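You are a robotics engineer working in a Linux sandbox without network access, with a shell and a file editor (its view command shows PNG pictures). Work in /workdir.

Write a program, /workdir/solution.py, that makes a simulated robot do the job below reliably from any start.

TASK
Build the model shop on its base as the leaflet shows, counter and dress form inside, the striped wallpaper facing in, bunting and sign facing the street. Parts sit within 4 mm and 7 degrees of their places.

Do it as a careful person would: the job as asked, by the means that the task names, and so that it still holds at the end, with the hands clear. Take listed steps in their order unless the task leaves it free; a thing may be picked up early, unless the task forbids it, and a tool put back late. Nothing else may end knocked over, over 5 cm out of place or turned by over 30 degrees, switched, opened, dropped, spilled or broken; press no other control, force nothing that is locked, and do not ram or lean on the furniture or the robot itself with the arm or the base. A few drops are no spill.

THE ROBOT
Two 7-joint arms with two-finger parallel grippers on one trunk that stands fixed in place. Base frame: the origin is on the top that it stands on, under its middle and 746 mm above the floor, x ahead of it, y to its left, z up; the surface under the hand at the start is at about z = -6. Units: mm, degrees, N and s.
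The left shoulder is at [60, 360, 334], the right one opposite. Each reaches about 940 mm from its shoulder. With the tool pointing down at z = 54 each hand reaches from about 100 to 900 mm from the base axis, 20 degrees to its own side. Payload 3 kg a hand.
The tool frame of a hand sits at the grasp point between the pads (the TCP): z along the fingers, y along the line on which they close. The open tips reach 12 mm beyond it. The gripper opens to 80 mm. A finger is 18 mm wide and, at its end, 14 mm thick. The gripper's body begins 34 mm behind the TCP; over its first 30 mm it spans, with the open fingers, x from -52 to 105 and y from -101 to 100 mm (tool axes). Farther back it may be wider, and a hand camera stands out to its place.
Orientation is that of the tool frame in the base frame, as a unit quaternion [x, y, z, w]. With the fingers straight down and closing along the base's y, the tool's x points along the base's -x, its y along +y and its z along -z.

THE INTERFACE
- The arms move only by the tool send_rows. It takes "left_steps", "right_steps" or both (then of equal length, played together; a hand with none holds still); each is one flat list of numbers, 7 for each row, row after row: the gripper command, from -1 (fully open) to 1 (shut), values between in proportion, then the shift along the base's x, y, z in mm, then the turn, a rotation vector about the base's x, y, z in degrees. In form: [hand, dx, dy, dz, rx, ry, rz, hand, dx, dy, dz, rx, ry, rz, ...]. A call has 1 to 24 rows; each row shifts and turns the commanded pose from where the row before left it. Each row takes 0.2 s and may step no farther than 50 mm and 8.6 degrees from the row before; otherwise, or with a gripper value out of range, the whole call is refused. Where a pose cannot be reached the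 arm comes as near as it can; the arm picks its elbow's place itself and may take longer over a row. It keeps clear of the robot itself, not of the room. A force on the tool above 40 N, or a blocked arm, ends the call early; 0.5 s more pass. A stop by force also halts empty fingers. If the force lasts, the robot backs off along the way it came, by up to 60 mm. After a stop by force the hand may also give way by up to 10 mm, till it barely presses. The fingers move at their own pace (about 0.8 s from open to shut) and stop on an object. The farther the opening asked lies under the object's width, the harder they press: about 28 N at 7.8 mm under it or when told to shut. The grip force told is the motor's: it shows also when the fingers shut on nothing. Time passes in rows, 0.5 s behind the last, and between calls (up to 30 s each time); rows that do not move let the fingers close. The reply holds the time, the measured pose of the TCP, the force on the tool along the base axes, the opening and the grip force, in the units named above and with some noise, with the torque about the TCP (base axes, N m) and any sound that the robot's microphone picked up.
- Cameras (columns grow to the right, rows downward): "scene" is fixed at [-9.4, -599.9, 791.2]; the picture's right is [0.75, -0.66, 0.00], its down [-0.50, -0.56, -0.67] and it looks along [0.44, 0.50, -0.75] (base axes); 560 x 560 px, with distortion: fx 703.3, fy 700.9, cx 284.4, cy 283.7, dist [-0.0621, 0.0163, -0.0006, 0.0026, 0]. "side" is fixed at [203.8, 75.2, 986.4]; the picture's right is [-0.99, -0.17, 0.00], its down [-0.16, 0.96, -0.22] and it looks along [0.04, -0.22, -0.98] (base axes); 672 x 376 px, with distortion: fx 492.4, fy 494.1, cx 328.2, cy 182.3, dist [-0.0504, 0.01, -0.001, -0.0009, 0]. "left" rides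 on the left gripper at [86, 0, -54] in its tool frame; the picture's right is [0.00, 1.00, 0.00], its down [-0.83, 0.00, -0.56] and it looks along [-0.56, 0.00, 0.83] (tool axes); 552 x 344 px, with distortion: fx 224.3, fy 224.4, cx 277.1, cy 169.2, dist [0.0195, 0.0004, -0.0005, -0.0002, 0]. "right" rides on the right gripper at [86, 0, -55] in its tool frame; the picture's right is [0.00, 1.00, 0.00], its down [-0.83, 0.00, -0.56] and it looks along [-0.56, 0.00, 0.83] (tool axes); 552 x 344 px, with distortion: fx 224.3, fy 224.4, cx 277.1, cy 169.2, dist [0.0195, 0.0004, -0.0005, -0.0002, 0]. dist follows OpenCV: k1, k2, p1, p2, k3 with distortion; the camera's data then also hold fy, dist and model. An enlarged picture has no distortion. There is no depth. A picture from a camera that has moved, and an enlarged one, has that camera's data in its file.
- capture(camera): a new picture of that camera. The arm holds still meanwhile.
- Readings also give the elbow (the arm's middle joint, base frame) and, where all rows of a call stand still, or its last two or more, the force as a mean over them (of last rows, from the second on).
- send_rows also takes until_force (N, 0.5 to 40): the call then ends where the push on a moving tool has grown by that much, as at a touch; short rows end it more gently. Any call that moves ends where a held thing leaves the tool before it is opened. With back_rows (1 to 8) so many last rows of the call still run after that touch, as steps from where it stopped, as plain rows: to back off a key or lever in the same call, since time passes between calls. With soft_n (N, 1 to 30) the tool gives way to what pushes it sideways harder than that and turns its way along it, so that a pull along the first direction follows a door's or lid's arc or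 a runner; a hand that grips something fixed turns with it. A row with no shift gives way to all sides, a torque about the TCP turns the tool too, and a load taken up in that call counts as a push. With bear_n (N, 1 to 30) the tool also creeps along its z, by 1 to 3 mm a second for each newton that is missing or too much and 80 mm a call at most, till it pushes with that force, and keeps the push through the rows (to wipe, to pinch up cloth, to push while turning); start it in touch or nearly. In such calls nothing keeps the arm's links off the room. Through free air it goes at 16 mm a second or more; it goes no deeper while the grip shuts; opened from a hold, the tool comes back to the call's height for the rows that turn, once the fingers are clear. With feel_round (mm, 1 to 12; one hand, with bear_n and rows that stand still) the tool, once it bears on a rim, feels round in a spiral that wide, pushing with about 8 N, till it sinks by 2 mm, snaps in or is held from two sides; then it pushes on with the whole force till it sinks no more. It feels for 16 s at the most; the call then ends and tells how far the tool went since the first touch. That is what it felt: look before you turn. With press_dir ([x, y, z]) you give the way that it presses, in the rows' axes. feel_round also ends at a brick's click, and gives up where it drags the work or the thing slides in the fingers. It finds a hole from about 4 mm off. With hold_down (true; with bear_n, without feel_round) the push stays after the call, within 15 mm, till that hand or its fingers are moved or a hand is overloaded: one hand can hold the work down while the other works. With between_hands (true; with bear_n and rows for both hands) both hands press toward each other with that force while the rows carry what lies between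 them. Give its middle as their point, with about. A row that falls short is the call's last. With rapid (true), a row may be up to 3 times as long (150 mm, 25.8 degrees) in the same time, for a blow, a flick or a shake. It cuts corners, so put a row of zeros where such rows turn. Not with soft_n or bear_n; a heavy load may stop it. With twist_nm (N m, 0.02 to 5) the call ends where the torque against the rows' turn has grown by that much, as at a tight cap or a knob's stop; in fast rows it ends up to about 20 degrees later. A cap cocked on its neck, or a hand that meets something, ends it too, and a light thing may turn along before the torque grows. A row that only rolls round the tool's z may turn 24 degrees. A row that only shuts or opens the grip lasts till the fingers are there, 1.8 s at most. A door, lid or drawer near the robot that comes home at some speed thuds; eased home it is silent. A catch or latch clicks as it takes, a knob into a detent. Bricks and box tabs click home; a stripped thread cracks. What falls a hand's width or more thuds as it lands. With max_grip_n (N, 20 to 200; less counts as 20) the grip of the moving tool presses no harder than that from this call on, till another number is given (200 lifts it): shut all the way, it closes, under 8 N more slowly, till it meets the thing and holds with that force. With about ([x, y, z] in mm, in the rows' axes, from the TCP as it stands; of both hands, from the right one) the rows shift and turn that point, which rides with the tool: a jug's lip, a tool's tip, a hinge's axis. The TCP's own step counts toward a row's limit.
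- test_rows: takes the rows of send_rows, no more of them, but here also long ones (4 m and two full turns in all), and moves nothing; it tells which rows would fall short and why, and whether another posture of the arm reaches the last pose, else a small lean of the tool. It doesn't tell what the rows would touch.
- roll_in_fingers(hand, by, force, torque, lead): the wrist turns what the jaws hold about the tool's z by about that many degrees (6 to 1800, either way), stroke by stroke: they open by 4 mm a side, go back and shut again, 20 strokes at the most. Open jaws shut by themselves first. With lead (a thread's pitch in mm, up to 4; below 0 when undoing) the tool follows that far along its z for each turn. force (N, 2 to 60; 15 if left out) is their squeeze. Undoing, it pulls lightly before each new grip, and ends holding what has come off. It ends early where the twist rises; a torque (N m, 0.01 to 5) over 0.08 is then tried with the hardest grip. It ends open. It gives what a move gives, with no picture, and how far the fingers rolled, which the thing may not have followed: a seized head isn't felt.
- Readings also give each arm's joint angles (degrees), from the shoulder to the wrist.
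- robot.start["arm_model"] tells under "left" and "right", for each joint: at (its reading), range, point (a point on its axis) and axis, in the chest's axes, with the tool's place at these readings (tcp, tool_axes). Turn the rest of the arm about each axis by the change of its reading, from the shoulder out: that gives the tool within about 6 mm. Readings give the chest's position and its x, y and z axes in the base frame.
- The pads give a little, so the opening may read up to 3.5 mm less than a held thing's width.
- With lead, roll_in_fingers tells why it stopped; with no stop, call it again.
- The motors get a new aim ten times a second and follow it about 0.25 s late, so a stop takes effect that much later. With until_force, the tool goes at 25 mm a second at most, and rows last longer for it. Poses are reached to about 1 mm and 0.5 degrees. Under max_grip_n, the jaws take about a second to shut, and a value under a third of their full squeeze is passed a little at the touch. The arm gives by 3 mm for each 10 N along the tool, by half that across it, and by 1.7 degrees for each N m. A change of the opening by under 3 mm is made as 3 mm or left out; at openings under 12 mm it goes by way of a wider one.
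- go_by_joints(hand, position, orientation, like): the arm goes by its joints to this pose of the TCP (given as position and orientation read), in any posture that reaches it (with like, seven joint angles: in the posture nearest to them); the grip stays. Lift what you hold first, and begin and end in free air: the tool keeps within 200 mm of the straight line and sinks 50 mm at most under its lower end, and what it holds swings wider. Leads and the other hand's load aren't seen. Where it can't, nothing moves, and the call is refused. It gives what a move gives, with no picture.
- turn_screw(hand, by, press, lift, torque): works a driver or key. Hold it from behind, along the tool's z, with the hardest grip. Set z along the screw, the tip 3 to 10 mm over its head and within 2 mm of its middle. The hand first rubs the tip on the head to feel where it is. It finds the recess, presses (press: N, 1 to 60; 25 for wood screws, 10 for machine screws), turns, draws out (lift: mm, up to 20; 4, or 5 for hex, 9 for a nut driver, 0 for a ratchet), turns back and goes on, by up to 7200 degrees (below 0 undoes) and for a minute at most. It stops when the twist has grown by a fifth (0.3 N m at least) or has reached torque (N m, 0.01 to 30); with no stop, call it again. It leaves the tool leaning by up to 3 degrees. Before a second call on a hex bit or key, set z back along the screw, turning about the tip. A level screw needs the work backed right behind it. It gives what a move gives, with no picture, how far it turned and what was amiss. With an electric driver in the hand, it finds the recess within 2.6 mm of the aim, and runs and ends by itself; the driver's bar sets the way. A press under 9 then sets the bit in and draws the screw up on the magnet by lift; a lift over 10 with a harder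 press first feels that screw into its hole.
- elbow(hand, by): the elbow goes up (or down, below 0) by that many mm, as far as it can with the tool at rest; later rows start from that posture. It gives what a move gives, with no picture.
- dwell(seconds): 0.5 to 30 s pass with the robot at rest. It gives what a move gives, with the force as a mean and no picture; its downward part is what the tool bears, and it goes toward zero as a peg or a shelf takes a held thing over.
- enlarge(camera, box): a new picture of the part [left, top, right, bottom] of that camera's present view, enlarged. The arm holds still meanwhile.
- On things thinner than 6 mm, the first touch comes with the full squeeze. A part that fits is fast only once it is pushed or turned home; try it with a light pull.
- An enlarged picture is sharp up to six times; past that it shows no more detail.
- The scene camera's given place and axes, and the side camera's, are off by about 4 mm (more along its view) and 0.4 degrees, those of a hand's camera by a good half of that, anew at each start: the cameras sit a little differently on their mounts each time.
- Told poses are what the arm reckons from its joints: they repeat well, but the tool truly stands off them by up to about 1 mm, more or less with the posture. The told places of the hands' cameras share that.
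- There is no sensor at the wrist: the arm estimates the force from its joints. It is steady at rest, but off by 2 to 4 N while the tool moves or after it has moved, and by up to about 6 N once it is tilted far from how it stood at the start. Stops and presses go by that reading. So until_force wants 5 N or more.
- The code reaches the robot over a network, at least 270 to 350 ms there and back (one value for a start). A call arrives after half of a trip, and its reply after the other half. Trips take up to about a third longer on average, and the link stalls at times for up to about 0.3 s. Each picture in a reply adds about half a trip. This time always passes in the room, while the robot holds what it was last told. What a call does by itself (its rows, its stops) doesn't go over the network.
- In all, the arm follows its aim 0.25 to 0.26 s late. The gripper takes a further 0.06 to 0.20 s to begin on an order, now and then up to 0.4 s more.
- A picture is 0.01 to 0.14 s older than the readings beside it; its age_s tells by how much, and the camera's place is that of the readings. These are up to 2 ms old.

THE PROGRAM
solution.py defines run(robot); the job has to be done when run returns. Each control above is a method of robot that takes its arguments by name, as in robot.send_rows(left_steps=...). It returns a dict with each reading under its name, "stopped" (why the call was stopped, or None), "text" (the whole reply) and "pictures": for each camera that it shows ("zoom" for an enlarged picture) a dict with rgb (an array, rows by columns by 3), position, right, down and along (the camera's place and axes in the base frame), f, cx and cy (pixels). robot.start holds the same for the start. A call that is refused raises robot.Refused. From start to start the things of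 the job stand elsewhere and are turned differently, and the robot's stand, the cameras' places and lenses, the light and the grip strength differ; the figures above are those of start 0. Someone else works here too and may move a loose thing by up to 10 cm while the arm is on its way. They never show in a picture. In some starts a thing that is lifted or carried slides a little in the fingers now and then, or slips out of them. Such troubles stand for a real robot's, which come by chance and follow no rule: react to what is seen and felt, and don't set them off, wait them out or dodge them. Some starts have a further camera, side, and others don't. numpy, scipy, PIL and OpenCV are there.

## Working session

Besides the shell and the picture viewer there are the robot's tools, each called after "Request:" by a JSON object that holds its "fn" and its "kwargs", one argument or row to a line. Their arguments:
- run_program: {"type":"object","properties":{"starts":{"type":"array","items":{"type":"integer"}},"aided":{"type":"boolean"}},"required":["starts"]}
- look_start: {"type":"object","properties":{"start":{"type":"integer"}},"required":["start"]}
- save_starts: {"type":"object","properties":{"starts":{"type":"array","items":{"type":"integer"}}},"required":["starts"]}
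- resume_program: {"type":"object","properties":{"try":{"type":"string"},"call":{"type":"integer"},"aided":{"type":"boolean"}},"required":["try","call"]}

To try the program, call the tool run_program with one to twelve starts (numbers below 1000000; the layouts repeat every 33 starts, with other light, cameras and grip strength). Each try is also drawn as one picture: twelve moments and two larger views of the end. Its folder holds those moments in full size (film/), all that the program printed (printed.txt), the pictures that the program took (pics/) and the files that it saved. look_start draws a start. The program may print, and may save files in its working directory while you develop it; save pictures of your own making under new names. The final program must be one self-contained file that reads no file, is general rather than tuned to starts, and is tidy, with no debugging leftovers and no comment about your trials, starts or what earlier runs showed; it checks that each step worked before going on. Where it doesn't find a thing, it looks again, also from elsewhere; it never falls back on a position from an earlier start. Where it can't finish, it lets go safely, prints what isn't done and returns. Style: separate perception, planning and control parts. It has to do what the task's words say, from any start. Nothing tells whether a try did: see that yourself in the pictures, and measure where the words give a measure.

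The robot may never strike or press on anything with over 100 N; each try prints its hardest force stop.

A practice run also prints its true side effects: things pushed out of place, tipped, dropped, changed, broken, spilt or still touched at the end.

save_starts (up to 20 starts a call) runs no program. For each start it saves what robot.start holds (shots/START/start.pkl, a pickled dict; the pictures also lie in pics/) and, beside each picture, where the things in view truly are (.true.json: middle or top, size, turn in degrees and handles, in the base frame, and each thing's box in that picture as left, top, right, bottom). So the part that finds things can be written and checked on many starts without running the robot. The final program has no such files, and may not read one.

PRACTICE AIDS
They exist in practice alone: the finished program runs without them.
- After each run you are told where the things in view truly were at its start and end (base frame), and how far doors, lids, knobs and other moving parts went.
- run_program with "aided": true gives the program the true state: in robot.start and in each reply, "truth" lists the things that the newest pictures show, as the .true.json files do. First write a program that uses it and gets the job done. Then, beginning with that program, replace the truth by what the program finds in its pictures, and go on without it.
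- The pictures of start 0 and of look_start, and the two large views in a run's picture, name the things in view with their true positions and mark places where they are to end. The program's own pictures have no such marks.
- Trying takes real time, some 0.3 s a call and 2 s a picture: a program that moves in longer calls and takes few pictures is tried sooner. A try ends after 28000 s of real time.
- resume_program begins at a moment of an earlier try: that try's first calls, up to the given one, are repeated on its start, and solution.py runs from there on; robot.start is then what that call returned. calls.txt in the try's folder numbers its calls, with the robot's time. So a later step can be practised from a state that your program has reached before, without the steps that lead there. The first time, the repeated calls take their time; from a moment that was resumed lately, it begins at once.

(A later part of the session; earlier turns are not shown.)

```bash
cd /workdir && cat dev/src/70_eyes* dev/src/75_hands* 
```

```text
WIDE = (5, 3, 2, 1.2, 0.7, 0.5)
NARROW = WIDE[2:]
TABLE = np.array([(20, -660), (620, 320)])
# (hand, x, y, heading) of the looks straight down that together cover the table.
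STATIONS = [("left", 300, 70, 0), ("left", 330, -170, 0), ("right", 380, -330, 0), ("right", 270, -590, -20)]
# (heading, lean, distance) of views.
CALIBRATION_VIEWS = [(-135, -30, 170), (-90, 0, 290), (-20, -30, 300), (20, 5, 190), (90, -30, 170), (135, 0, 220)]
WIDE_VIEWS = [(-100, -12, 330), (0, -25, 330), (100, -12, 330)]
CLOSE_VIEWS = [(-115, 0, 240), (0, 0, 240), (115, 0, 240)]
SURE = 0.72


class Eyes:
    """Takes pictures with the hands' cameras and keeps the world up to date."""

    def __init__(self, rig, world, planner, mover):
        self.rig, self.world, self.planner, self.mover = rig, world, planner, mover
        self.calibrated = set()
        self.station_shifts = itertools.cycle([(0, 0, 0), (60, 40, -70), (-40, -40, 60)])

    def aim(self, hand, points, *wishes, hiders=Boxes.spanning()):
        """Point a hand's camera at the points; tells whether it could."""
        rig = self.rig
        posture = self.planner.view(hand, np.atleast_2d(points), wishes, hiders + rig.body(OTHER[hand]),
                                    rig.joints(OTHER[hand]), rig.joints(hand))
        if posture is None:
            return False
        try:
            self.mover.go(hand, posture)
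        except OutOfReach:
            return False
        return True

    def overview(self, zoom=2.85):
        """Pictures of the whole table, each time from other places."""
        pictures, shift = [], next(self.station_shifts)
        for hand, *station in STATIONS:
            x, y, heading = np.add(station, shift)
            if not self.world.held(hand):
                self.mover.park(OTHER[hand])
                if self.aim(hand, (x, y, 0), (heading, -CAMERA_TILT, 430)):
                    pictures.append(self.rig.look(hand, least=zoom))
        return pictures

    def look_round(self, points, views, least=1.0, hiders=Boxes.spanning()):
        """Pictures of the points from several sides, by the nearer free hand as far as it reaches."""
        pictures = {}
        for hand in sorted(OTHER, reverse=bool(points[:, 1].mean() < -120)):
            if len(pictures) < len(views) and not self.world.held(hand):
                self.mover.park(OTHER[hand])
                for view in views:
                    if view not in pictures and self.aim(hand, points, view, hiders=hiders):
                        pictures[view] = self.rig.look(hand, points, least)
        return list(pictures.values())

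    def survey(self):
        """Find the kit, calibrate the cameras on its base, and map what else is on the table."""
        world, pictures = self.world, self.overview()
        if len(self.calibrated) < 2:
            self.calibrated.clear()
            self.find_base(pictures)
        for hand in sorted(set(OTHER) - self.calibrated, reverse=True):
            self.calibrate(hand)
        finder = Finder(world, pictures)
        for thing in sorted(world.things.values(), key=lambda thing: -norm(thing.shape.half)):
            if thing.pose is None:
                sightings = finder.upright(thing, TABLE)
                best, second, *_ = [*map(first, sightings), 0, 0]
                note("sighted", thing.name, best, second, truth_miss(replace(thing, pose=sightings[0][1]), pictures[0]) if sightings else "")  #DBG
                if best > max(SURE, second + 0.2):
                    world.move(thing, sightings[0][1])
                elif not self.examine(thing, sightings):
                    raise Lost(thing)
        map_table(world, pictures)
        HOOK("survey", self, pictures)  #DBG

    def find_base(self, pictures):
        """Find the base and its rough size, in single pictures since the cameras do not yet agree."""
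        world, found = self.world, []
        for scale, picture in itertools.product((0.95, 1.0, 1.05), pictures[1:3]):
            world.set_scale(scale)
            found += [(merit, T, scale) for merit, T in Finder(world, [picture]).upright(world.base, TABLE)]
        if not found:
            raise Trouble("the base is not to be seen")
        _, world.base.pose, scale = max(found, key=first)
        world.set_scale(scale)

    def calibrate(self, hand):
        world, base = self.world, self.world.base
        self.mover.park(OTHER[hand])
        pictures = [self.rig.look(hand, base.corners()) for view in CALIBRATION_VIEWS
                    if self.aim(hand, base.corners(), view)]
        HOOK("cal", self, pictures)  #DBG
        sigmas = [1, 1, 0.5, 0.1, 0.1, 0.5, 0.003] if self.calibrated else [4, 4, 6, 0.1, 0.1, 2, 0.03]
        fits = [fit_mount(base, pictures, sigmas, rise) for rise in ([0] if self.calibrated else range(-12, 13, 4))]
        note("  shares", [round(float(f[0].share), 2) for f in fits], [round(float(f[1].pose[2, 3]), 1) for f in fits])  #DBG
        fit, twin, mount = max(fits, key=lambda found: found[0].share)
        if fit.share < 0.85:
            raise Trouble(f"the {hand} camera does not show the base clearly")
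        base.pose, self.rig.mount[hand][:] = twin.pose, mount
        note("calibrated", hand, len(pictures), twin.scale, self.rig.mount[hand], truth_miss(twin, pictures[0]))  #DBG
        world.set_scale(twin.scale)
        world.table = base.at(z=-BASE_HEIGHT)[2, 3]
        self.calibrated.add(hand)

    def search(self, thing):
        """Find a thing anew: round where it was, or else all over the table."""
        world = self.world
        if thing.pose is not None:
            area = thing.middle[:2] + np.array([[-140], [140]])
            points = np.array([(x, y, world.table + 20) for x, y in itertools.product(*area.T)])
            finder = Finder(world, self.look_round(points, WIDE_VIEWS, least=3.8))
            HOOK("wide", self, finder.pictures, thing, area)  #DBG
            if self.examine(thing, finder.anyhow(thing, area)):
                return
        finder = Finder(world, self.overview(3.8))
        HOOK("all", self, finder.pictures, thing, TABLE)  #DBG
        if not self.examine(thing, finder.anyhow(thing, TABLE, 800000)):
            raise Lost(thing)

    def examine(self, thing, sightings):
        """Look closely at the places of the best sightings, and keep the first that holds. Tells whether one did."""
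        visited = []
        for _, T in sightings:
            twin = replace(thing, pose=T)
            if len(visited) < 4 and all(norm(twin.middle - place) > 15 for place in visited):
                visited.append(twin.middle)
                if self.recognise(thing, twin):
                    return True
        return False

    def recognise(self, thing, guess):
        world = self.world
        hiders = blocks(part for part in world.parts if part is not thing and part.carrier and not thing.shape.holes)
        finder = Finder(world, self.look_round(guess.corners(15), CLOSE_VIEWS, hiders=hiders))
        area = guess.middle[:2] + np.array([[-15], [15]])
        HOOK("close", self, finder.pictures, thing, area)  #DBG
        merit, T = max(finder.anyhow(thing, area, 60000, [guess.pose]), key=first, default=(0, None))
        if merit: note("examined", thing.name, merit, replace(thing, pose=T).tilt, truth_miss(replace(thing, pose=T), finder.pictures[0]))  #DBG
        if merit < SURE:
            return False
        if isinstance(thing, Part):
            world.lodge(thing, settled(thing.shape, finder.facing(thing, T) if thing.printed else T))
        else:
            world.move(thing, T)
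        return True

    def locate(self, thing, pictures, reaches):
        """Correct the place and turn of a resting thing by the pictures, and take along what stands in it."""
        world, twin = self.world, copy.copy(thing)
        fit = fit_standing(twin, pictures, world.blockers(thing), reaches)
        shot(twin, pictures[-1], world.blockers(thing), fit)  #DBG
        if fit.worst_share < 0.4:
            raise Lost(thing)
        world.move(thing, slid(thing.pose, *fit.values[[0, 1, 5]]))

    def sight(self, hand, thing, reaches, earlier=()):
        """Correct the pose of a thing in a hand's view, by way of the board that it stands in."""
        board = self.world.board_under(thing)
        picture = self.rig.look(hand, board.corners(6))
        self.locate(board, [*earlier, picture], reaches)
        return picture

    def confirm(self, part, pictures):
        """Check that a part is where it is believed to be, as far as the pictures show it."""
        shares = []
        for picture in pictures:
            twin = copy.copy(part)
            fit = fit_pose(twin, [picture], (0.5, 0.5, 0.8, 2, 2, 1), self.world.blockers(part), WIDE[1:], part.pose)
            if sum(map(len, fit.met)) > 25:
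                shot(twin, picture, self.world.blockers(part), fit)  #DBG
                shares.append(fit.worst_share * (norm(twin.middle - part.middle) < 4))
        note("confirm", part.name, max(shares, default=-1.0))  #DBG
        if max(shares, default=1) < 0.42:
            raise Lost(part)

    def review(self):
        """Look at the shop from all sides, and check each part that was seated."""
        world = self.world
        pictures = self.look_round(np.r_[world.base.corners(), world.base.corners() + 110 * UP], CLOSE_VIEWS)
        for picture in pictures:
            self.align(picture, world.base)
        for part in world.parts:
            if part.placed:
                self.confirm(part, pictures)

    def align(self, picture, board, *more):
        """Take the arm's own error out of a picture, by the board in it and in more pictures from the same place."""
        twin = copy.copy(board)
        fit = fit_standing(twin, [picture, *more], self.world.blockers(board), WIDE)
        note("  aligned", fit.values, fit.share)  #DBG
        if fit.share > 0.55:
            picture.told = board.pose @ inverse(twin.pose) @ picture.told

    def refit_hold(self, part, tool, picture, sigmas, reaches, **guesses):
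        part.pose, blockers = tool @ part.hold.pose, self.world.blockers(part)
        fit = fit_held(part, tool, picture, sigmas, blockers, reaches, **guesses)
        shot(part, picture, blockers, fit)  #DBG
        if picture.tool is not tool: note("inspected", fit.share, (part.pose - tool @ part.hold.pose)[:3, 3], turn_between(tool @ part.hold.pose, part.pose))  #DBG
        if fit.share > 0.42:
            part.hold.pose = inverse(tool) @ part.pose
        part.pose = tool @ part.hold.pose

    def check_hold(self, part, reaches):
        """See how a part sits in the fingers. A panel shows its edge alone, which tells nothing along its face."""
        hand, shape = part.hold.hand, part.shape
        self.mover.check_load(hand)
        picture = self.rig.look(hand, part.corners(12))
        side_on = not shape.flat and not blindness(picture.tool, part.pose, self.world.clutter([part]))
        sigmas = (0, 0.4, 0, 0.3, 0, 0.5) if shape.flat else (1.2, 0.4, 0.7 * side_on, 0.3, 3 if side_on else 0.5, 0.5)
        self.refit_hold(part, picture.tool, picture, sigmas, reaches, sags=range(0, 13, 3) if side_on else [0])
        return picture

    def inspect(self, part, board=None, swings=(0, -10, 10, -25, 25)):
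        """Have the other hand's camera see from the side how a held part hangs, and stands to a board."""
        rig, hand = self.rig, part.hold.hand
        self.mover.check_load(hand)
        watcher, tool = OTHER[hand], rig.pose(hand)
        back, across = rig.joints(watcher), np.degrees(np.arctan2(tool[1, 1], tool[0, 1]))
        wishes = [(across, 30, 260), (across + 180, 30, 260)]
        if part.tilt > 30:
            wishes += [(heading, 15, 260) for heading in (-90, 0, 90)]
        if not self.aim(watcher, part.corners(), *wishes, hiders=self.world.blockers(part)):
            note("NOVIEW")  #DBG
            return
        picture = rig.look(watcher, part.corners(max(swings)), most=6)
        if board:
            self.align(picture, board, rig.look(watcher, board.corners(6)))
        self.refit_hold(part, tool, picture, (3, 0.2, 3, 0.2, 6, 0), WIDE, sags=(0, -6, 6, 12, 18), swings=swings)
        self.mover.go(watcher, back)

TOUCH = 6.0
PUSH = 12.0
SEATED = 2.5
# Where a part is tried on its hole, one after the other: the arm finds its aim to half a millimetre only.
POKES = [0.3 * np.sqrt(max(k - 1, 0)) * np.array([np.cos(2.4 * k), np.sin(2.4 * k)]) for k in range(20)]


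def require_grip(part, grip):
    slip = part.hold.pose @ grip
    if norm(slip[:3, 3]) > 6 or norm(turn_between(np.eye(4), slip)) > 6:
        raise Trouble(f"the {part.name} has slid in the fingers")


class Hands:
    """Takes parts up, puts them down and slides things over the table."""

    def __init__(self, rig, world, planner, mover, eyes):
        self.rig, self.world, self.planner, self.mover, self.eyes = rig, world, planner, mover, eyes
        self.way_out, self.access = {}, None

    def arrive(self, access):
        self.access = access
        self.mover.park(OTHER[access.hand], access.rest)
        self.mover.go(access.hand, access.above)
        self.way_out[access.hand] = self.rig.aim[access.hand]

    def withdraw(self):
        """Take a hand that is at the work back, the way it came."""
        while self.way_out:
            hand, above = self.way_out.popitem()
            start = self.rig.aim[hand]
            way = (above - start)[:3, 3]
            self.rig.move(hand, shifted(start, unit(way) * min(norm(way), 15)), step=4)
            self.rig.move(hand, shifted(start, way), step=20)
            self.mover.check_load(hand)

    def let_go(self, hand, width):
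        self.rig.set_opening(hand, width + RELEASE_SPARE)
        if part := self.world.held(hand):
            part.hold = None

    def approach(self, part, plan):
        """Bring the fingers down to a part, looking at it on the way."""
        rig, hand = self.rig, plan.pick.hand
        rig.set_opening(hand, plan.width + plan.spare)
        self.arrive(plan.pick)
        rig.require_reach(hand, part.pose @ plan.grip)
        pictures = [self.eyes.sight(hand, part, WIDE)]
        for height in (40, 0):
            if rig.move(hand, shifted(part.pose @ plan.grip, unit(plan.pick.lift) * height), 20, None if height else 8):
                raise Lost(part)
            if part.carrier:
                pictures.append(rig.look(hand, part.corners(6)))
            pictures.append(self.eyes.sight(hand, part, WIDE[1:], pictures[-1:]))
        rig.move(hand, part.pose @ plan.grip, step=2)

    def touch_down(self, hand):
        self.rig.move(hand, shifted(self.rig.aim[hand], -10 * UP), 1, TOUCH)

    def shut(self, part, plan):
        """Close the fingers on a part; gives how it is then held."""
        hand = plan.pick.hand
        width = self.rig.set_opening(hand, 0)
        note("shut", width, plan.width, self.rig.force(hand))  #DBG
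        if not max(plan.width - 5, EMPTY_WIDTH) < width < plan.width + 2:
            self.let_go(hand, max(width, plan.width))
            raise Lost(part)
        return Hold(hand, inverse(self.rig.pose(hand)) @ part.pose, plan.width, part.pose)

    def pick(self, part, plan):
        self.approach(part, plan)
        if part.shape.flat and abs(part.pose[2, 1]) > 0.99:
            self.touch_down(plan.pick.hand)
        part.hold, part.carrier = self.shut(part, plan), None
        note("lift")  #DBG
        self.withdraw()

    def hand_over(self, part, plan):
        """Let the other hand take a held part."""
        rig, giver, taker, before = self.rig, part.hold.hand, plan.pick.hand, copy.copy(part.hold)
        rig.set_opening(taker, plan.width + PICK_SPARE)
        self.mover.park(taker)
        self.mover.rise(giver, 240)
        self.mover.go(giver, plan.pick.rest)
        self.eyes.inspect(part, swings=sorted(range(-90, 91, 15), key=abs) if part.shape.flat else (0, -15, 15, -30, 30))
        require_grip(part, inverse(before.pose))
        self.arrive(plan.pick)
        rig.require_reach(taker, part.pose @ plan.grip)
        for back in (70, 30, 0):
            if rig.move(taker, part.pose @ plan.grip @ pose(z=-back), 5, 8):
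                raise Trouble(f"the {taker} hand meets the {part.name} too early")
            self.mover.check_load(giver)
            self.eyes.refit_hold(part, rig.pose(giver), rig.look(taker, part.corners(12)), (1, 1, 1, 1, 3, 1), WIDE)
        rig.move(taker, part.pose @ plan.grip, 2, 8)
        part.hold = replace(self.shut(part, plan), taken=np.eye(4))
        self.let_go(giver, before.width)
        self.way_out = {giver: rig.aim[giver] @ pose(z=-STANDOFF)}
        self.withdraw()

    def put(self, part, plan):
        """Lower a held part onto its goal, and let it go once it is home."""
        rig, hand, goal = self.rig, plan.place.hand, plan.goal
        board = goal.support and self.world.board_under(goal.support)

        def tool_at(height, beside=(0, 0)):
            return goal.pose(0) @ pose(*beside, height, rz=plan.turn) @ inverse(part.hold.pose)

        def height():
            self.mover.check_load(hand)
            return (part.pose - goal.pose(0))[2, 3]

        def look(reaches, from_side=False):
            picture = self.eyes.check_hold(part, reaches)
            if board:
                self.eyes.sight(hand, board, reaches, [picture])
            if from_side:
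                self.eyes.inspect(part, board)
            require_grip(part, plan.grip)

        blind = not part.shape.flat and blindness(tool_at(0), goal.pose(0), self.planner.surroundings(part)[0])
        self.arrive(plan.place)
        look(WIDE, from_side=not board)
        rig.require_reach(hand, tool_at(0))
        rig.move(hand, tool_at(height(), (0, goal.sidestep)))
        self.way_out[hand] = tool_at(height())
        for gap, step in ((25, 5), (5, 2.5)):
            if rig.move(hand, tool_at(goal.entry + gap, (0, goal.sidestep)), step, 8):
                note("blocked at", height())  #DBG
                raise Blocked(part)
        for count, beside in enumerate(POKES if board else POKES[:1]):
            if count:
                rig.move(hand, shifted(rig.aim[hand], (goal.entry + 3 - height()) * UP), 2.5)
            if count % 5 == 3 or not count:
                look(NARROW, from_side=count or blind and board)
            rig.move(hand, tool_at(goal.entry + 3, beside), 2, 8)
            rig.move(hand, tool_at(-4, beside), 1, TOUCH)
            note("pushed", count, TOUCH, height(), (inverse(goal.pose(0)) @ part.pose)[:2, 3])  #DBG
            if 1 < height() < goal.entry - SEATED:
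                rig.move(hand, shifted(rig.aim[hand], -(height() + 5) * UP), 1.2, PUSH)
                note("pushed", count, PUSH, height(), (inverse(goal.pose(0)) @ part.pose)[:2, 3])  #DBG
            if height() < SEATED:
                break
        if abs(height()) > SEATED * (1 if board else 2):
            raise Blocked(part)
        if isinstance(board, Part):
            self.centre(hand, board)
        self.let_go(hand, plan.width)
        part.pose, part.carrier = goal.pose(plan.turn), goal.support and goal.support.name
        self.withdraw()
        self.eyes.sight(hand, part, WIDE)
        self.eyes.confirm(part, [rig.look(hand, part.corners(8))])

    def lay_down(self, part, access):
        hand, width = access.hand, part.hold.width
        self.arrive(access)
        self.rig.require_reach(hand, access.target)
        if not self.rig.move(hand, shifted(access.target, 10 * UP), 5, 8):
            self.rig.move(hand, shifted(access.target, -4 * UP), 1.5, TOUCH)
        self.mover.check_load(hand)
        self.let_go(hand, width)
        self.withdraw()

    def centre(self, hand, roof):
        """Draw the roof back over its seat by the part in hand, since the walls sway in their slots."""
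        seat = self.world.seated_pose(roof)
        home = slid(roof.pose, *(seat - roof.pose)[:2, 3], turn_between(roof.pose, seat)[2])
        note("centre", (home - roof.pose)[:2, 3], turn_between(roof.pose, home)[2])  #DBG
        self.rig.move(hand, home @ inverse(roof.pose) @ self.rig.aim[hand], 1, TOUCH)
        self.world.move(roof, home)

    def slide(self, slide, plan, handle=None):
        """Draw a thing along its way, by a handle or else with the finger tips pressed on its top."""
        rig, hand, thing = self.rig, plan.pick.hand, slide.thing
        self.approach(handle or thing, plan)
        if handle:
            self.shut(handle, plan)
        else:
            self.touch_down(hand)
        start = rig.aim[hand]
        lift = (self.way_out[hand] - start)[2, 3] * UP
        for T in slide.way[1:]:
            if rig.move(hand, T @ inverse(slide.way[0]) @ start, 5, touch=handle and 20, bear=None if handle else 7):
                break
        self.world.move(thing, shifted(rig.aim[hand], (start - rig.aim[hand])[2, 3] * UP) @ inverse(start) @ thing.pose)
        self.let_go(hand, plan.width)
        self.way_out[hand] = shifted(rig.aim[hand], lift)
        self.withdraw()
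```

```bash
cd /workdir && cat dev/src/80_job* dev/tw.py dev/e_drop.py dev/lg.py dev/lk.py
```

```text
# =============================================================================
# The job
# =============================================================================

ATTEMPTS = 10
AWKWARD = 9.0


class Builder:
    def __init__(self, robot):
        self.rig, self.world = Rig(robot), World()
        self.planner = Planner(self.world)
        self.mover = Mover(self.rig, self.world)
        self.eyes = Eyes(self.rig, self.world, self.planner, self.mover)
        self.hands = Hands(self.rig, self.world, self.planner, self.mover, self.eyes)

    def build(self):
        """Take the leaflet's steps in their order."""
        for hand in OTHER:
            self.mover.rise(hand, 380)
        self.insist(self.eyes.survey)
        for part in self.world.parts:
            if part.shape is ROOF:
                self.insist(self.check, part)
            self.insist(self.fit, part)
            if part.shape is COUNTER:
                self.insist(self.make_room, part)
        self.insist(self.check)

    def finish(self):
        """Set down what a hand still holds, and take the hands clear."""
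        for part in self.world.parts:
            with suppress(Trouble):
                self.insist(self.put_away, part)
        for hand in OTHER:
            with suppress(Trouble):
                self.mover.park(hand)

    def insist(self, step, *arguments):
        """Take a step again and again, each time after seeing what stood in its way."""
        trouble = None
        for _ in range(ATTEMPTS):
            try:
                self.hands.withdraw()
                if isinstance(trouble, Lost) and not getattr(trouble.thing, "hold", None):
                    self.eyes.search(trouble.thing)
                if isinstance(trouble, Blocked):
                    self.eyes.inspect(trouble.part)
                step(*arguments)
                return
            except Trouble as caught:
                note("TROUBLE", caught)  #DBG
                trouble, access, self.hands.access = caught, self.hands.access, None
                if access and not isinstance(trouble, Dropped):
                    self.planner.mishaps.append((access.hand, access.target))
        raise trouble

    def choose(self, plans, part):
        if not plans:
            raise Trouble(f"no hand has a way to move the {part.name}")
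        return plans[0]

    def carry(self, part, plans):
        plan = self.choose(plans, part)
        note("====", part.name, plan.place.hand, plan.cost, "lean", np.degrees(np.arcsin(-plan.grip[2, 0])), "to", plan.goal.support and plan.goal.support.name)  #DBG
        if not part.hold:
            self.hands.pick(part, plan)
        HOOK("carry", self, part, plan)  #DBG
        self.hands.put(part, plan)

    def slide(self, slide, handle=None):
        thing = slide.thing
        swept = Boxes(slide.way @ thing.box().poses, np.repeat(thing.box().halves, len(slide.way), 0))
        for part in slide.blockers:
            self.carry(part, self.planner.set_aside(part, swept))
        slide.blockers = []
        note("==== slide", thing.name, (slide.way[-1] - slide.way[0])[:2, 3], turn_between(slide.way[0], slide.way[-1])[2])  #DBG
        self.hands.slide(slide, self.choose(self.planner.pulls(slide, handle), thing), handle)
        self.eyes.search(thing)

    def stopovers(self, part):
        """Ways to set a part down where it can be taken anew."""
        return self.planner.plans(part, self.world.berth(part)) if part.berth else self.planner.set_aside(part)

    def fit(self, part):
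        """Seat a part: by way of a better place, or of the other hand, where it has to be taken differently."""
        bettered = False
        for _ in range(8):
            if part.placed:
                return
            plans = self.planner.plans(part, self.world.seat(part))
            awkward = not plans or plans[0].cost > AWKWARD and not part.carrier
            if awkward and (part.hold or not bettered) and (ways := self.stopovers(part)):
                self.carry(part, ways)
                bettered = True
            elif plans:
                self.carry(part, plans)
            elif part.hold:
                self.regrip(part)
            else:
                self.rescue(part)
        raise Trouble(f"the {part.name} does not get to its seat")

    def regrip(self, part):
        """Get a part out of a grip in which it cannot be stood up."""
        plans = self.planner.handovers(part)
        if plans and plans[0].cost < 2 * AWKWARD:
            note("==== handover", part.name, plans[0].pick.hand, plans[0].cost)  #DBG
            self.hands.hand_over(part, plans[0])
        else:
            note("==== rescue-lay", part.name)  #DBG
            self.hands.lay_down(part, self.choose(self.planner.lay_downs(part), part))
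            self.eyes.search(part)

    def rescue(self, part):
        """Take up a part that cannot be taken as it should be, or else draw it free."""
        if (part.tilt > 3 or part.shape is not ROOF) and (plans := self.planner.rescues(part)):
            note("==== rescue", part.name, plans[0].pick.hand, plans[0].cost, plans[0].width, plans[0].grip[:3, 3].round())  #DBG
            self.hands.pick(part, plans[0])
        elif part.loose and (slide := self.planner.freeing_slide(part)):
            self.slide(slide)
        else:
            note("NOWAY")  #DBG
            raise Lost(part)

    def check(self, next_part=None):
        """See that the parts before the next one are still seated, and seat again any that were found not to be."""
        for part in itertools.takewhile(lambda part: part is not next_part, self.world.parts):
            self.fit(part)
        self.eyes.review()

    def put_away(self, part):
        if part.hold and (ways := self.stopovers(part)):
            self.carry(part, ways)
        elif part.hold:
            self.hands.lay_down(part, self.choose(self.planner.lay_downs(part), part))

    def make_room(self, handle):
        """Slide the base to where all seats are in reach, and clear away parts that the shop would hem in."""
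        if slide := self.planner.base_slide(handle):
            self.slide(slide, handle)
        for part in self.planner.hemmed_in():
            if ways := self.planner.set_aside(part):
                self.carry(part, ways)


def run(robot):
    robot = Spy(robot)  #DBG
    builder = Builder(robot)
    try:
        builder.build()
    except Trouble as trouble:
        HOOK("stuck", builder.eyes, [])  #DBG
        missing = ", ".join(part.name for part in builder.world.parts if not part.placed)
        print(f"Not done, since {trouble}. Not seated: {missing or 'none that is known of'}.")
    report(builder, robot)  #DBG
    builder.finish()
# development only: fill a World from the truth
def fill_world(W,T,leaf_x=None):
    by={}
    for t in T: by.setdefault(t['name'],[]).append(t)
    b=by['shop base'][0]; s=b['size'][0]/190; W.set_scale(s); W.table=b['foot_top_z'][0]
    P=lambda t,z=None: pose(t['centre'][0],t['centre'][1],W.table if z is None else z,rz=t['yaw'])
    W.base.pose=P(b,W.table+14*s)
    lw=by['long shop wall'][0]; W.rack.pose=P(lw,W.table+14*s)@pose(0,-90*s,0)
    for n,m in {'stand':'dress form stand','counter':'shop counter','roof':'shop roof','chimney':'chimney','dress form':'dress form'}.items():
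        if m in by: W.things[n].pose=P(by[m][0])
    for n,t in zip(['left pot','middle pot'],by.get('rose pot',[])): W.things[n].pose=P(t)
    for p in W.parts:
        if p.berth: p.pose=W.rack.at(*p.berth);p.carrier='rack'
    l=by.get('shop leaflet')
    if l:
        l=l[0]; F=pose(l['centre'][0],l['centre'][1],W.table,rz=l['yaw']+90)@pose(-l['size'][1]/2)
    else: F=pose(leaf_x,-200,W.table)
    W.backdrop=Boxes.spanning((0,200,-1500,1500,-30,305)).moved(F@pose(ry=31))+backdrop([])
import pickle
def keep(name,p,png=True):
    if png: cv2.imwrite(name+'.png',p.rgb[::-1,::-1,::-1])
    pickle.dump({k:v for k,v in p.__dict__.items() if k in('tool','mount','rgb','focal','centre','size','told')}|{'rb':(p.robot.poses.astype('f'),p.robot.halves)},open(name+'.pkl','wb'))
def fetch(f):
    p=Picture.__new__(Picture);p.__dict__.update(pickle.load(open(f,'rb')));return fix(p)
def fix(p):
    p.robot=Boxes(*p.rb) if hasattr(p,'rb') else finger_outline(p.opening).moved(p.tool)+COLUMNS;return p
def say(rig,h,tag=''):
    r=rig.reply;print(tag,'t',r['time'],h,r[h+'_position'],'F',r[h+'_contact_force'],'T',r[h+'_wrist_torque'],'w',r[h+'_width'],r[h+'_gripper_force'],r['stopped'],[l for l in r['text'].split('\n') if not l.startswith(('left_','right_','chest','time','left joints','right joints','truth'))])
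def draw(things,p,blockers=None,gain=.7,k=1,reach=None):
    im=(255*(p.rgb/255)**gain).astype(np.uint8)
    if k!=1: im=cv2.resize(im,None,fx=k,fy=k,interpolation=cv2.INTER_CUBIC)
    for t in things:
        e=visible_edges(t,p,blockers)
        if not len(e): continue
        u,n,d=normals_in_picture(t,p,e);f,_,w,_=match_edges(t,p,e,.5)
        good=w*(np.abs(dot(f-u,n))/d<2.5*np.hypot(.11,.4/d))
        for a,g in zip(u,good): cv2.circle(im,tuple(int(round(x)) for x in ((a+.5)*k-.5)*16),int(1.1*16),(0,255,0) if g>.5 else (0,255,255) if g>0 else (255,0,0),-1,cv2.LINE_AA,4)
    return im[::-1,::-1]
class Spy:
    """logs refusals and gathers the truth"""
    def __init__(s,robot): s.r=robot;s.seen={};s.start=robot.start;s.Refused=robot.Refused;s.last={};s.note(robot.start)
    def note(s,r):
        for t in r.get('truth',[]): s.seen[t['name'],tuple(t['centre'])]=t
        if r.get('truth'):
            s.last=r['truth'];A=LOG.setdefault('all',{})
            for n in {t['name'] for t in s.last}:
                new=[t for t in s.last if t['name']==n];old=[k for k in A if k[0]==n]
                if len(new)<len(old): old=[min(old,key=lambda k:norm(np.subtract(k[1],t['centre']))) for t in new]
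                for k in set(old): del A[k]
                for t in new: A[n,tuple(t['centre'])]=t
            LOG['truth']=list(A.values())
    def __getattr__(s,k):
        f=getattr(s.r,k)
        def g(**a):
            try: r=f(**a)
            except s.Refused as e: note('REFUSED',k,{x:np.round(v,1).tolist() if isinstance(v,list) else v for x,v in a.items()},e);raise
            if k in('enlarge','capture'): s.note(r)
            LOG['t']=r.get('time',LOG['t'])
            if k in('send_rows','go_by_joints'):
                x=[l for l in r['text'].split('\n') if l and not l.startswith(('left_','right_','chest','time','left joints','right joints','truth'))]
                if r['stopped'] or any('ound' in l for l in x): note('  REPLY',k,[l[:36] if 'as much as was asked' in l else l for l in x])
            if k=='go_by_joints':
                e=np.abs(np.array(r[a['hand']+'_joint angles'])-a['like']).max()
                if e>6 or r['stopped']: note('GO off',e,r['stopped'],np.round(a['like']),r[a['hand']+'_joint angles'])
            if k=='send_rows' and 'out of reach' in r['text']: note('SHORT',[l for l in r['text'].split('\n') if 'out of reach' in l])
            return r
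        return g
np.set_printoptions(suppress=True,precision=2,linewidth=200)
LOG={'n':0,'t':0,'f':None,'pics':True,'all':{}}
def note(*a):
    if LOG['f'] is None: LOG['f']=open('log.txt','w')
    print(f"{LOG['t']:6.0f}",*[round(float(x),3) if isinstance(x,(float,np.floating)) else x for x in a],file=LOG['f'],flush=True)
def shot(thing,p,blockers,fit):
    LOG['n']+=1;name=f"{LOG['n']:03d}_{thing.name.replace(' ','_')}"
    note('  fit',name,f'{fit.worst_share:.2f}/{sum(map(len,fit.met))}',fit.values,'true-est',truth_miss(thing,p))
    d={k:v for k,v in p.__dict__.items() if k in('tool','mount','focal','centre','size','told')}|{'rb':(p.robot.poses.astype('f'),p.robot.halves)}
    if not hasattr(p,'file'): p.file=name+'.jpg';cv2.imwrite(p.file,p.rgb[::-1,::-1,::-1],[cv2.IMWRITE_JPEG_QUALITY,96,cv2.IMWRITE_JPEG_SAMPLING_FACTOR,cv2.IMWRITE_JPEG_SAMPLING_FACTOR_444])
    pickle.dump((name,p.file,d,thing.name,thing.pose,thing.scale,None if blockers is None else (blockers.poses,blockers.halves)),open('shots.pkl','ab'))
def shots(run):
    f=open(run+'/shots.pkl','rb');out={};W=World()
    while True:
        try: name,file,d,n,P,s,b=pickle.load(f)
        except EOFError: return out
        p=Picture.__new__(Picture);p.__dict__.update(d);fix(p);p.rgb=np.ascontiguousarray(cv2.imread(run+'/'+file)[::-1,::-1,::-1]);p.file=file
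        import copy;t=copy.copy(W.things[n]);t.pose=P;t.scale=s;out[int(name[:3])]=(t,p,None if b is None else Boxes(*b))

NAMES={'stand':'dress form stand','counter':'shop counter','roof':'shop roof','chimney':'chimney','dress form':'dress form','base':'shop base','rack':'wall rack','long wall':'long shop wall','left wall':'short shop wall','right wall':'short shop wall','window':'window panel','gate':'gate panel','sign':'shop sign','lamp':'street lamp','left pot':'rose pot','middle pot':'rose pot'}
def truth_miss(thing,p):
    c=thing.at(z=(thing.shape.top+thing.shape.bottom)/2)[:3,3];T=[t for t in LOG.get('truth',[]) if t['name']==NAMES[thing.name]]
    if not T: return ''
    t=min(T,key=lambda t:norm(t['centre']-c));d=(t['centre']-c)
    return f"{d.round(1)} tilt {t['tilt']}"+(f" !!! tool {(d@p.tool[:3,:3]).round(1)}" if norm(d)>3 else '')
def slim(p):
    return {k:v for k,v in p.__dict__.items() if k in('tool','mount','focal','centre','size','told')}|{'rb':(p.robot.poses.astype('f'),p.robot.halves),'jpg':cv2.imencode('.jpg',p.rgb,[cv2.IMWRITE_JPEG_QUALITY,97,cv2.IMWRITE_JPEG_SAMPLING_FACTOR,cv2.IMWRITE_JPEG_SAMPLING_FACTOR_444])[1]}
def unslim(d):
    p=Picture.__new__(Picture);p.__dict__.update(d);p.rgb=cv2.imdecode(d['jpg'],1);return fix(p)
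def state(W):
    return dict(table=W.table,scale=W.base.scale,room=W.room.astype('f2'),bd=(W.backdrop.poses,W.backdrop.halves),st=(W.strays.poses,W.strays.halves),
      things={n:(t.pose,getattr(t,'carrier',None),t.hold and (t.hold.hand,t.hold.pose,t.hold.width,t.hold.taken) if isinstance(t,Part) else None) for n,t in W.things.items()})
def unstate(d,W=None):
    W=W or World();W.table=d['table'];W.set_scale(d['scale']);W.room=d['room'].astype(float);W.backdrop=Boxes(*d['bd']);W.strays=Boxes(*d['st'])
    for n,(P,c,h) in d['things'].items():
        t=W.things[n];t.pose=P
        if isinstance(t,Part): t.carrier=c;t.hold=h and Hold(*h)
    return W
def HOOK(kind,*a):
    if kind=='carry': return DROP(*a)
    eyes,pics,*more=a;LOG['k']=LOG.get('k',0)+1;note('  saved',LOG['k'],kind)
    pickle.dump(dict(kind=kind,world=state(eyes.world),pics=[slim(p) for p in pics],name=more and more[0].name,area=more and more[1],truth=list(LOG['all'].values())),open(f"look{LOG['k']:02d}.pkl",'wb'))
def DROP(*a): pass
def look(f):
    d=pickle.load(open(f,'rb'));W=unstate(d['world']);return W,[unslim(p) for p in d['pics']],d['name'] and W.things[d['name']],d
def report(b,robot):
    W=b.world
    if not robot.start.get('truth'): return
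    try:
        b.mover.park('right');robot.seen.clear()
        for hd in (90,-90):
            b.eyes.aim('left',W.base.at(z=30)[:3,3],(yaw_of(W.base.pose)+hd,0,300));keep(f'end{hd}',b.rig.look('left',W.base.corners(60)))
    except Trouble as e: note('report',e)
    T=list(robot.seen.values());t=[t for t in T if t['name']=='shop base'][0];s=W.base.scale
    B=pose(*t['centre'],rz=t['yaw'])@pose(z=7*s);V=World();V.set_scale(s);V.base.pose=B;bad=[]
    for p in V.parts:
        p.pose=V.seated_pose(p);c=p.at(z=p.shape.top/2)[:3,3];C=[t for t in T if t['name']==NAMES[p.name]]
        if not C: note('END',p.name,'unseen');continue
        t=min(C,key=lambda t:norm(t['centre']-c));d=(t['centre']-c)@B[:3,:3];dy=min(abs(wrap(t['yaw']-yaw_of(B)-a)) for a in p.turns)*(not p.shape.round)
        note('END',p.name,d.round(1),t['tilt'],dy)
        if norm(d)>2.6 or t['tilt']>4 or dy>4: bad.append((p.name,d.round(1).tolist(),t['tilt'],round(dy)))
    print('BAD',bad[:2],len(bad))
# development: let each part fall once, some seconds after it was lifted
RND=np.random.default_rng();FALL={}
_pick,_check,_insist=Hands.pick,Mover.check_load,Builder.insist
_shut=Hands.shut
def shut(self,part,plan):
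    h=_shut(self,part,plan)
    if part.name not in FALL and plan.goal and part.name in ONLY: FALL[part.name]=LOG['t']+RND.uniform(2.5,10)
    return h
def check_load(self,hand):
    part=self.world.held(hand)
    if part and LOG['t']>FALL.get(part.name,1e9):
        FALL[part.name]=1e9;note('LETGO');self.rig.set_opening(hand,part.hold.width+8);self.rig.set_opening(hand,0)
    return _check(self,hand)
def insist(self,step,*a):
    try: _insist(self,step,*a)
    except Trouble as e:
        if step!=self.fit or a[0].hold or a[0].name in('roof',): raise
        note('GAVEUP',a[0].name);HOOK('stuck',self.eyes,[],a[0],None);SKIP.append(a[0].name)
_fit=Builder.fit
SKIP=[]
def fit(self,part):
    if part.name not in SKIP and part.support not in SKIP: _fit(self,part)
Hands.shut,Mover.check_load,Builder.insist,Builder.fit=shut,check_load,insist,fit
ONLY=[p.name for p in kit_parts()]
# compact log: one line per carry; only odd ones unless 'all'
import sys,re,glob
def ints(s): return ','.join(f'{float(x):.0f}' for x in s.split())
for f in sorted(glob.glob('/workdir/runs/'+sys.argv[1]+'/log.txt')):
    print('#',f.split('/')[-2]);line='';odd=False
    def flush():
        global line,odd
        if line and (odd or len(sys.argv)>2): print(line[:460])
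        line='';odd=False
    for l in open(f):
        w=l.split()
        if len(w)<2: continue
        k=w[1];m=re.search(r'\[([^\]]*)\] tilt (\d+)',l);miss=f' ({ints(m[1])} t{m[2]})' if m and '!!!' in l else ''
        if k=='====': flush();line=w[0]+' '+re.sub(r'(\d+\.\d)\d+',r'\1',' '.join(w[2:])).replace(' to base','').replace(' lean ',' L').replace('.0 ',' ')+':';odd='rescue' in l or 'handover' in l
        elif k=='pushed': line+=f' p{float(w[4]):.0f}';odd|=line.count(' p')>5
        elif k=='confirm':
            if 0<=float(w[-1])<.55: line+=f' c:{w[2][:4]}{float(w[-1]):.2f}';odd=True
        elif k=='fit':
            s=float(w[3].split('/')[0])
            if s<.45 or miss: line+=f' [{w[2][:7]} {w[3]}{miss}]';odd=True
        elif k=='sighted':
            a,b=map(float,re.findall(r' (\d\.\d+|0)(?= )',l[7:])[:2])
            if a<.8 or miss: line+=f' S:{w[2][:4]} {a:.2f}/{b:.2f}{miss}';odd=True
        elif k=='examined':
            a,b=map(float,re.findall(r' (\d+\.\d+)',l[7:])[:2]);line+=f' E:{w[2][:4]} {a:.2f} t{b:.0f}{miss}';odd|=a<.8 or bool(miss)
        elif k=='saved':
            if w[3] in('wide','all','close'): line+=f' {w[3][0]}{w[2]}'
        elif k=='inspected':
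            if float(w[2])<.5: line+=f' i{float(w[2]):.2f}';odd|=float(w[2])<.42
        elif k=='aligned':
            if float(w[-1])<.6: line+=f' a{float(w[-1]):.2f}'
        elif k=='lift': line+=' ^'+w[0]
        elif k=='calibrated':
            if miss: line+=' CAL'+miss;odd=True
        elif k in('shut','END','GO','shares','centre'): pass
        elif k=='REPLY':
            if 'left the tool' in l: line+=' DROP'+w[0];odd=True
            elif 'ound' in l or 'block' in l or 'above 40' in l or 'go_by' in l: line+=' {'+w[0]+re.sub(r'stopped in row \d+ \(\w+ hand\)','',' '.join(w[2:]))[:110]+'}';odd=True
        elif k=='REFUSED': line+=' REF'
        elif k=='TROUBLE': line+=' <'+' '.join(w[2:]).replace('the ','').replace('is not where it was','LOST')[:60]+'>';odd=True
        else: line+=' <'+re.sub(r'(\d+\.\d\d)\d+',r'\1',' '.join(w[1:]))[:90]+'>';odd=True
    flush()
# python3 dev/lk.py RUN n [n..]: redo a saved search and draw the best sighting
exec(open('/workdir/dev/env.py').read())
run=glob.glob('/workdir/runs/'+sys.argv[1])[0];ims=[]
note=lambda *a:print('   ',*a)
for n in sys.argv[2:]:
    W,P,th,d=look(f'{run}/look{int(n):02d}.pkl');LOG['truth']=d['truth'];t=time.time();F=Finder(W,P)
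    S=F.anyhow(th,d['area'],*{'close':[60000],'wide':[],'all':[800000]}[d['kind']]);print(n,d['kind'],th.name,len(P),round(time.time()-t),'s')
    for m,T in S[:4]: tw=replace(th,pose=T);print('  ',round(m,2),'tilt',round(tw.tilt),truth_miss(tw,P[0]).split('!')[0])
    if S and getattr(th,'printed',0): F.facing(th,S[0][1])
    for p in P:
        im=draw([replace(th,pose=T) for m,T in S[:1]],p,W.blockers(th));k=500/im.shape[1];ims.append(cv2.resize(im,None,fx=k,fy=k,interpolation=cv2.INTER_AREA))
sv(tile(ims,3))
```

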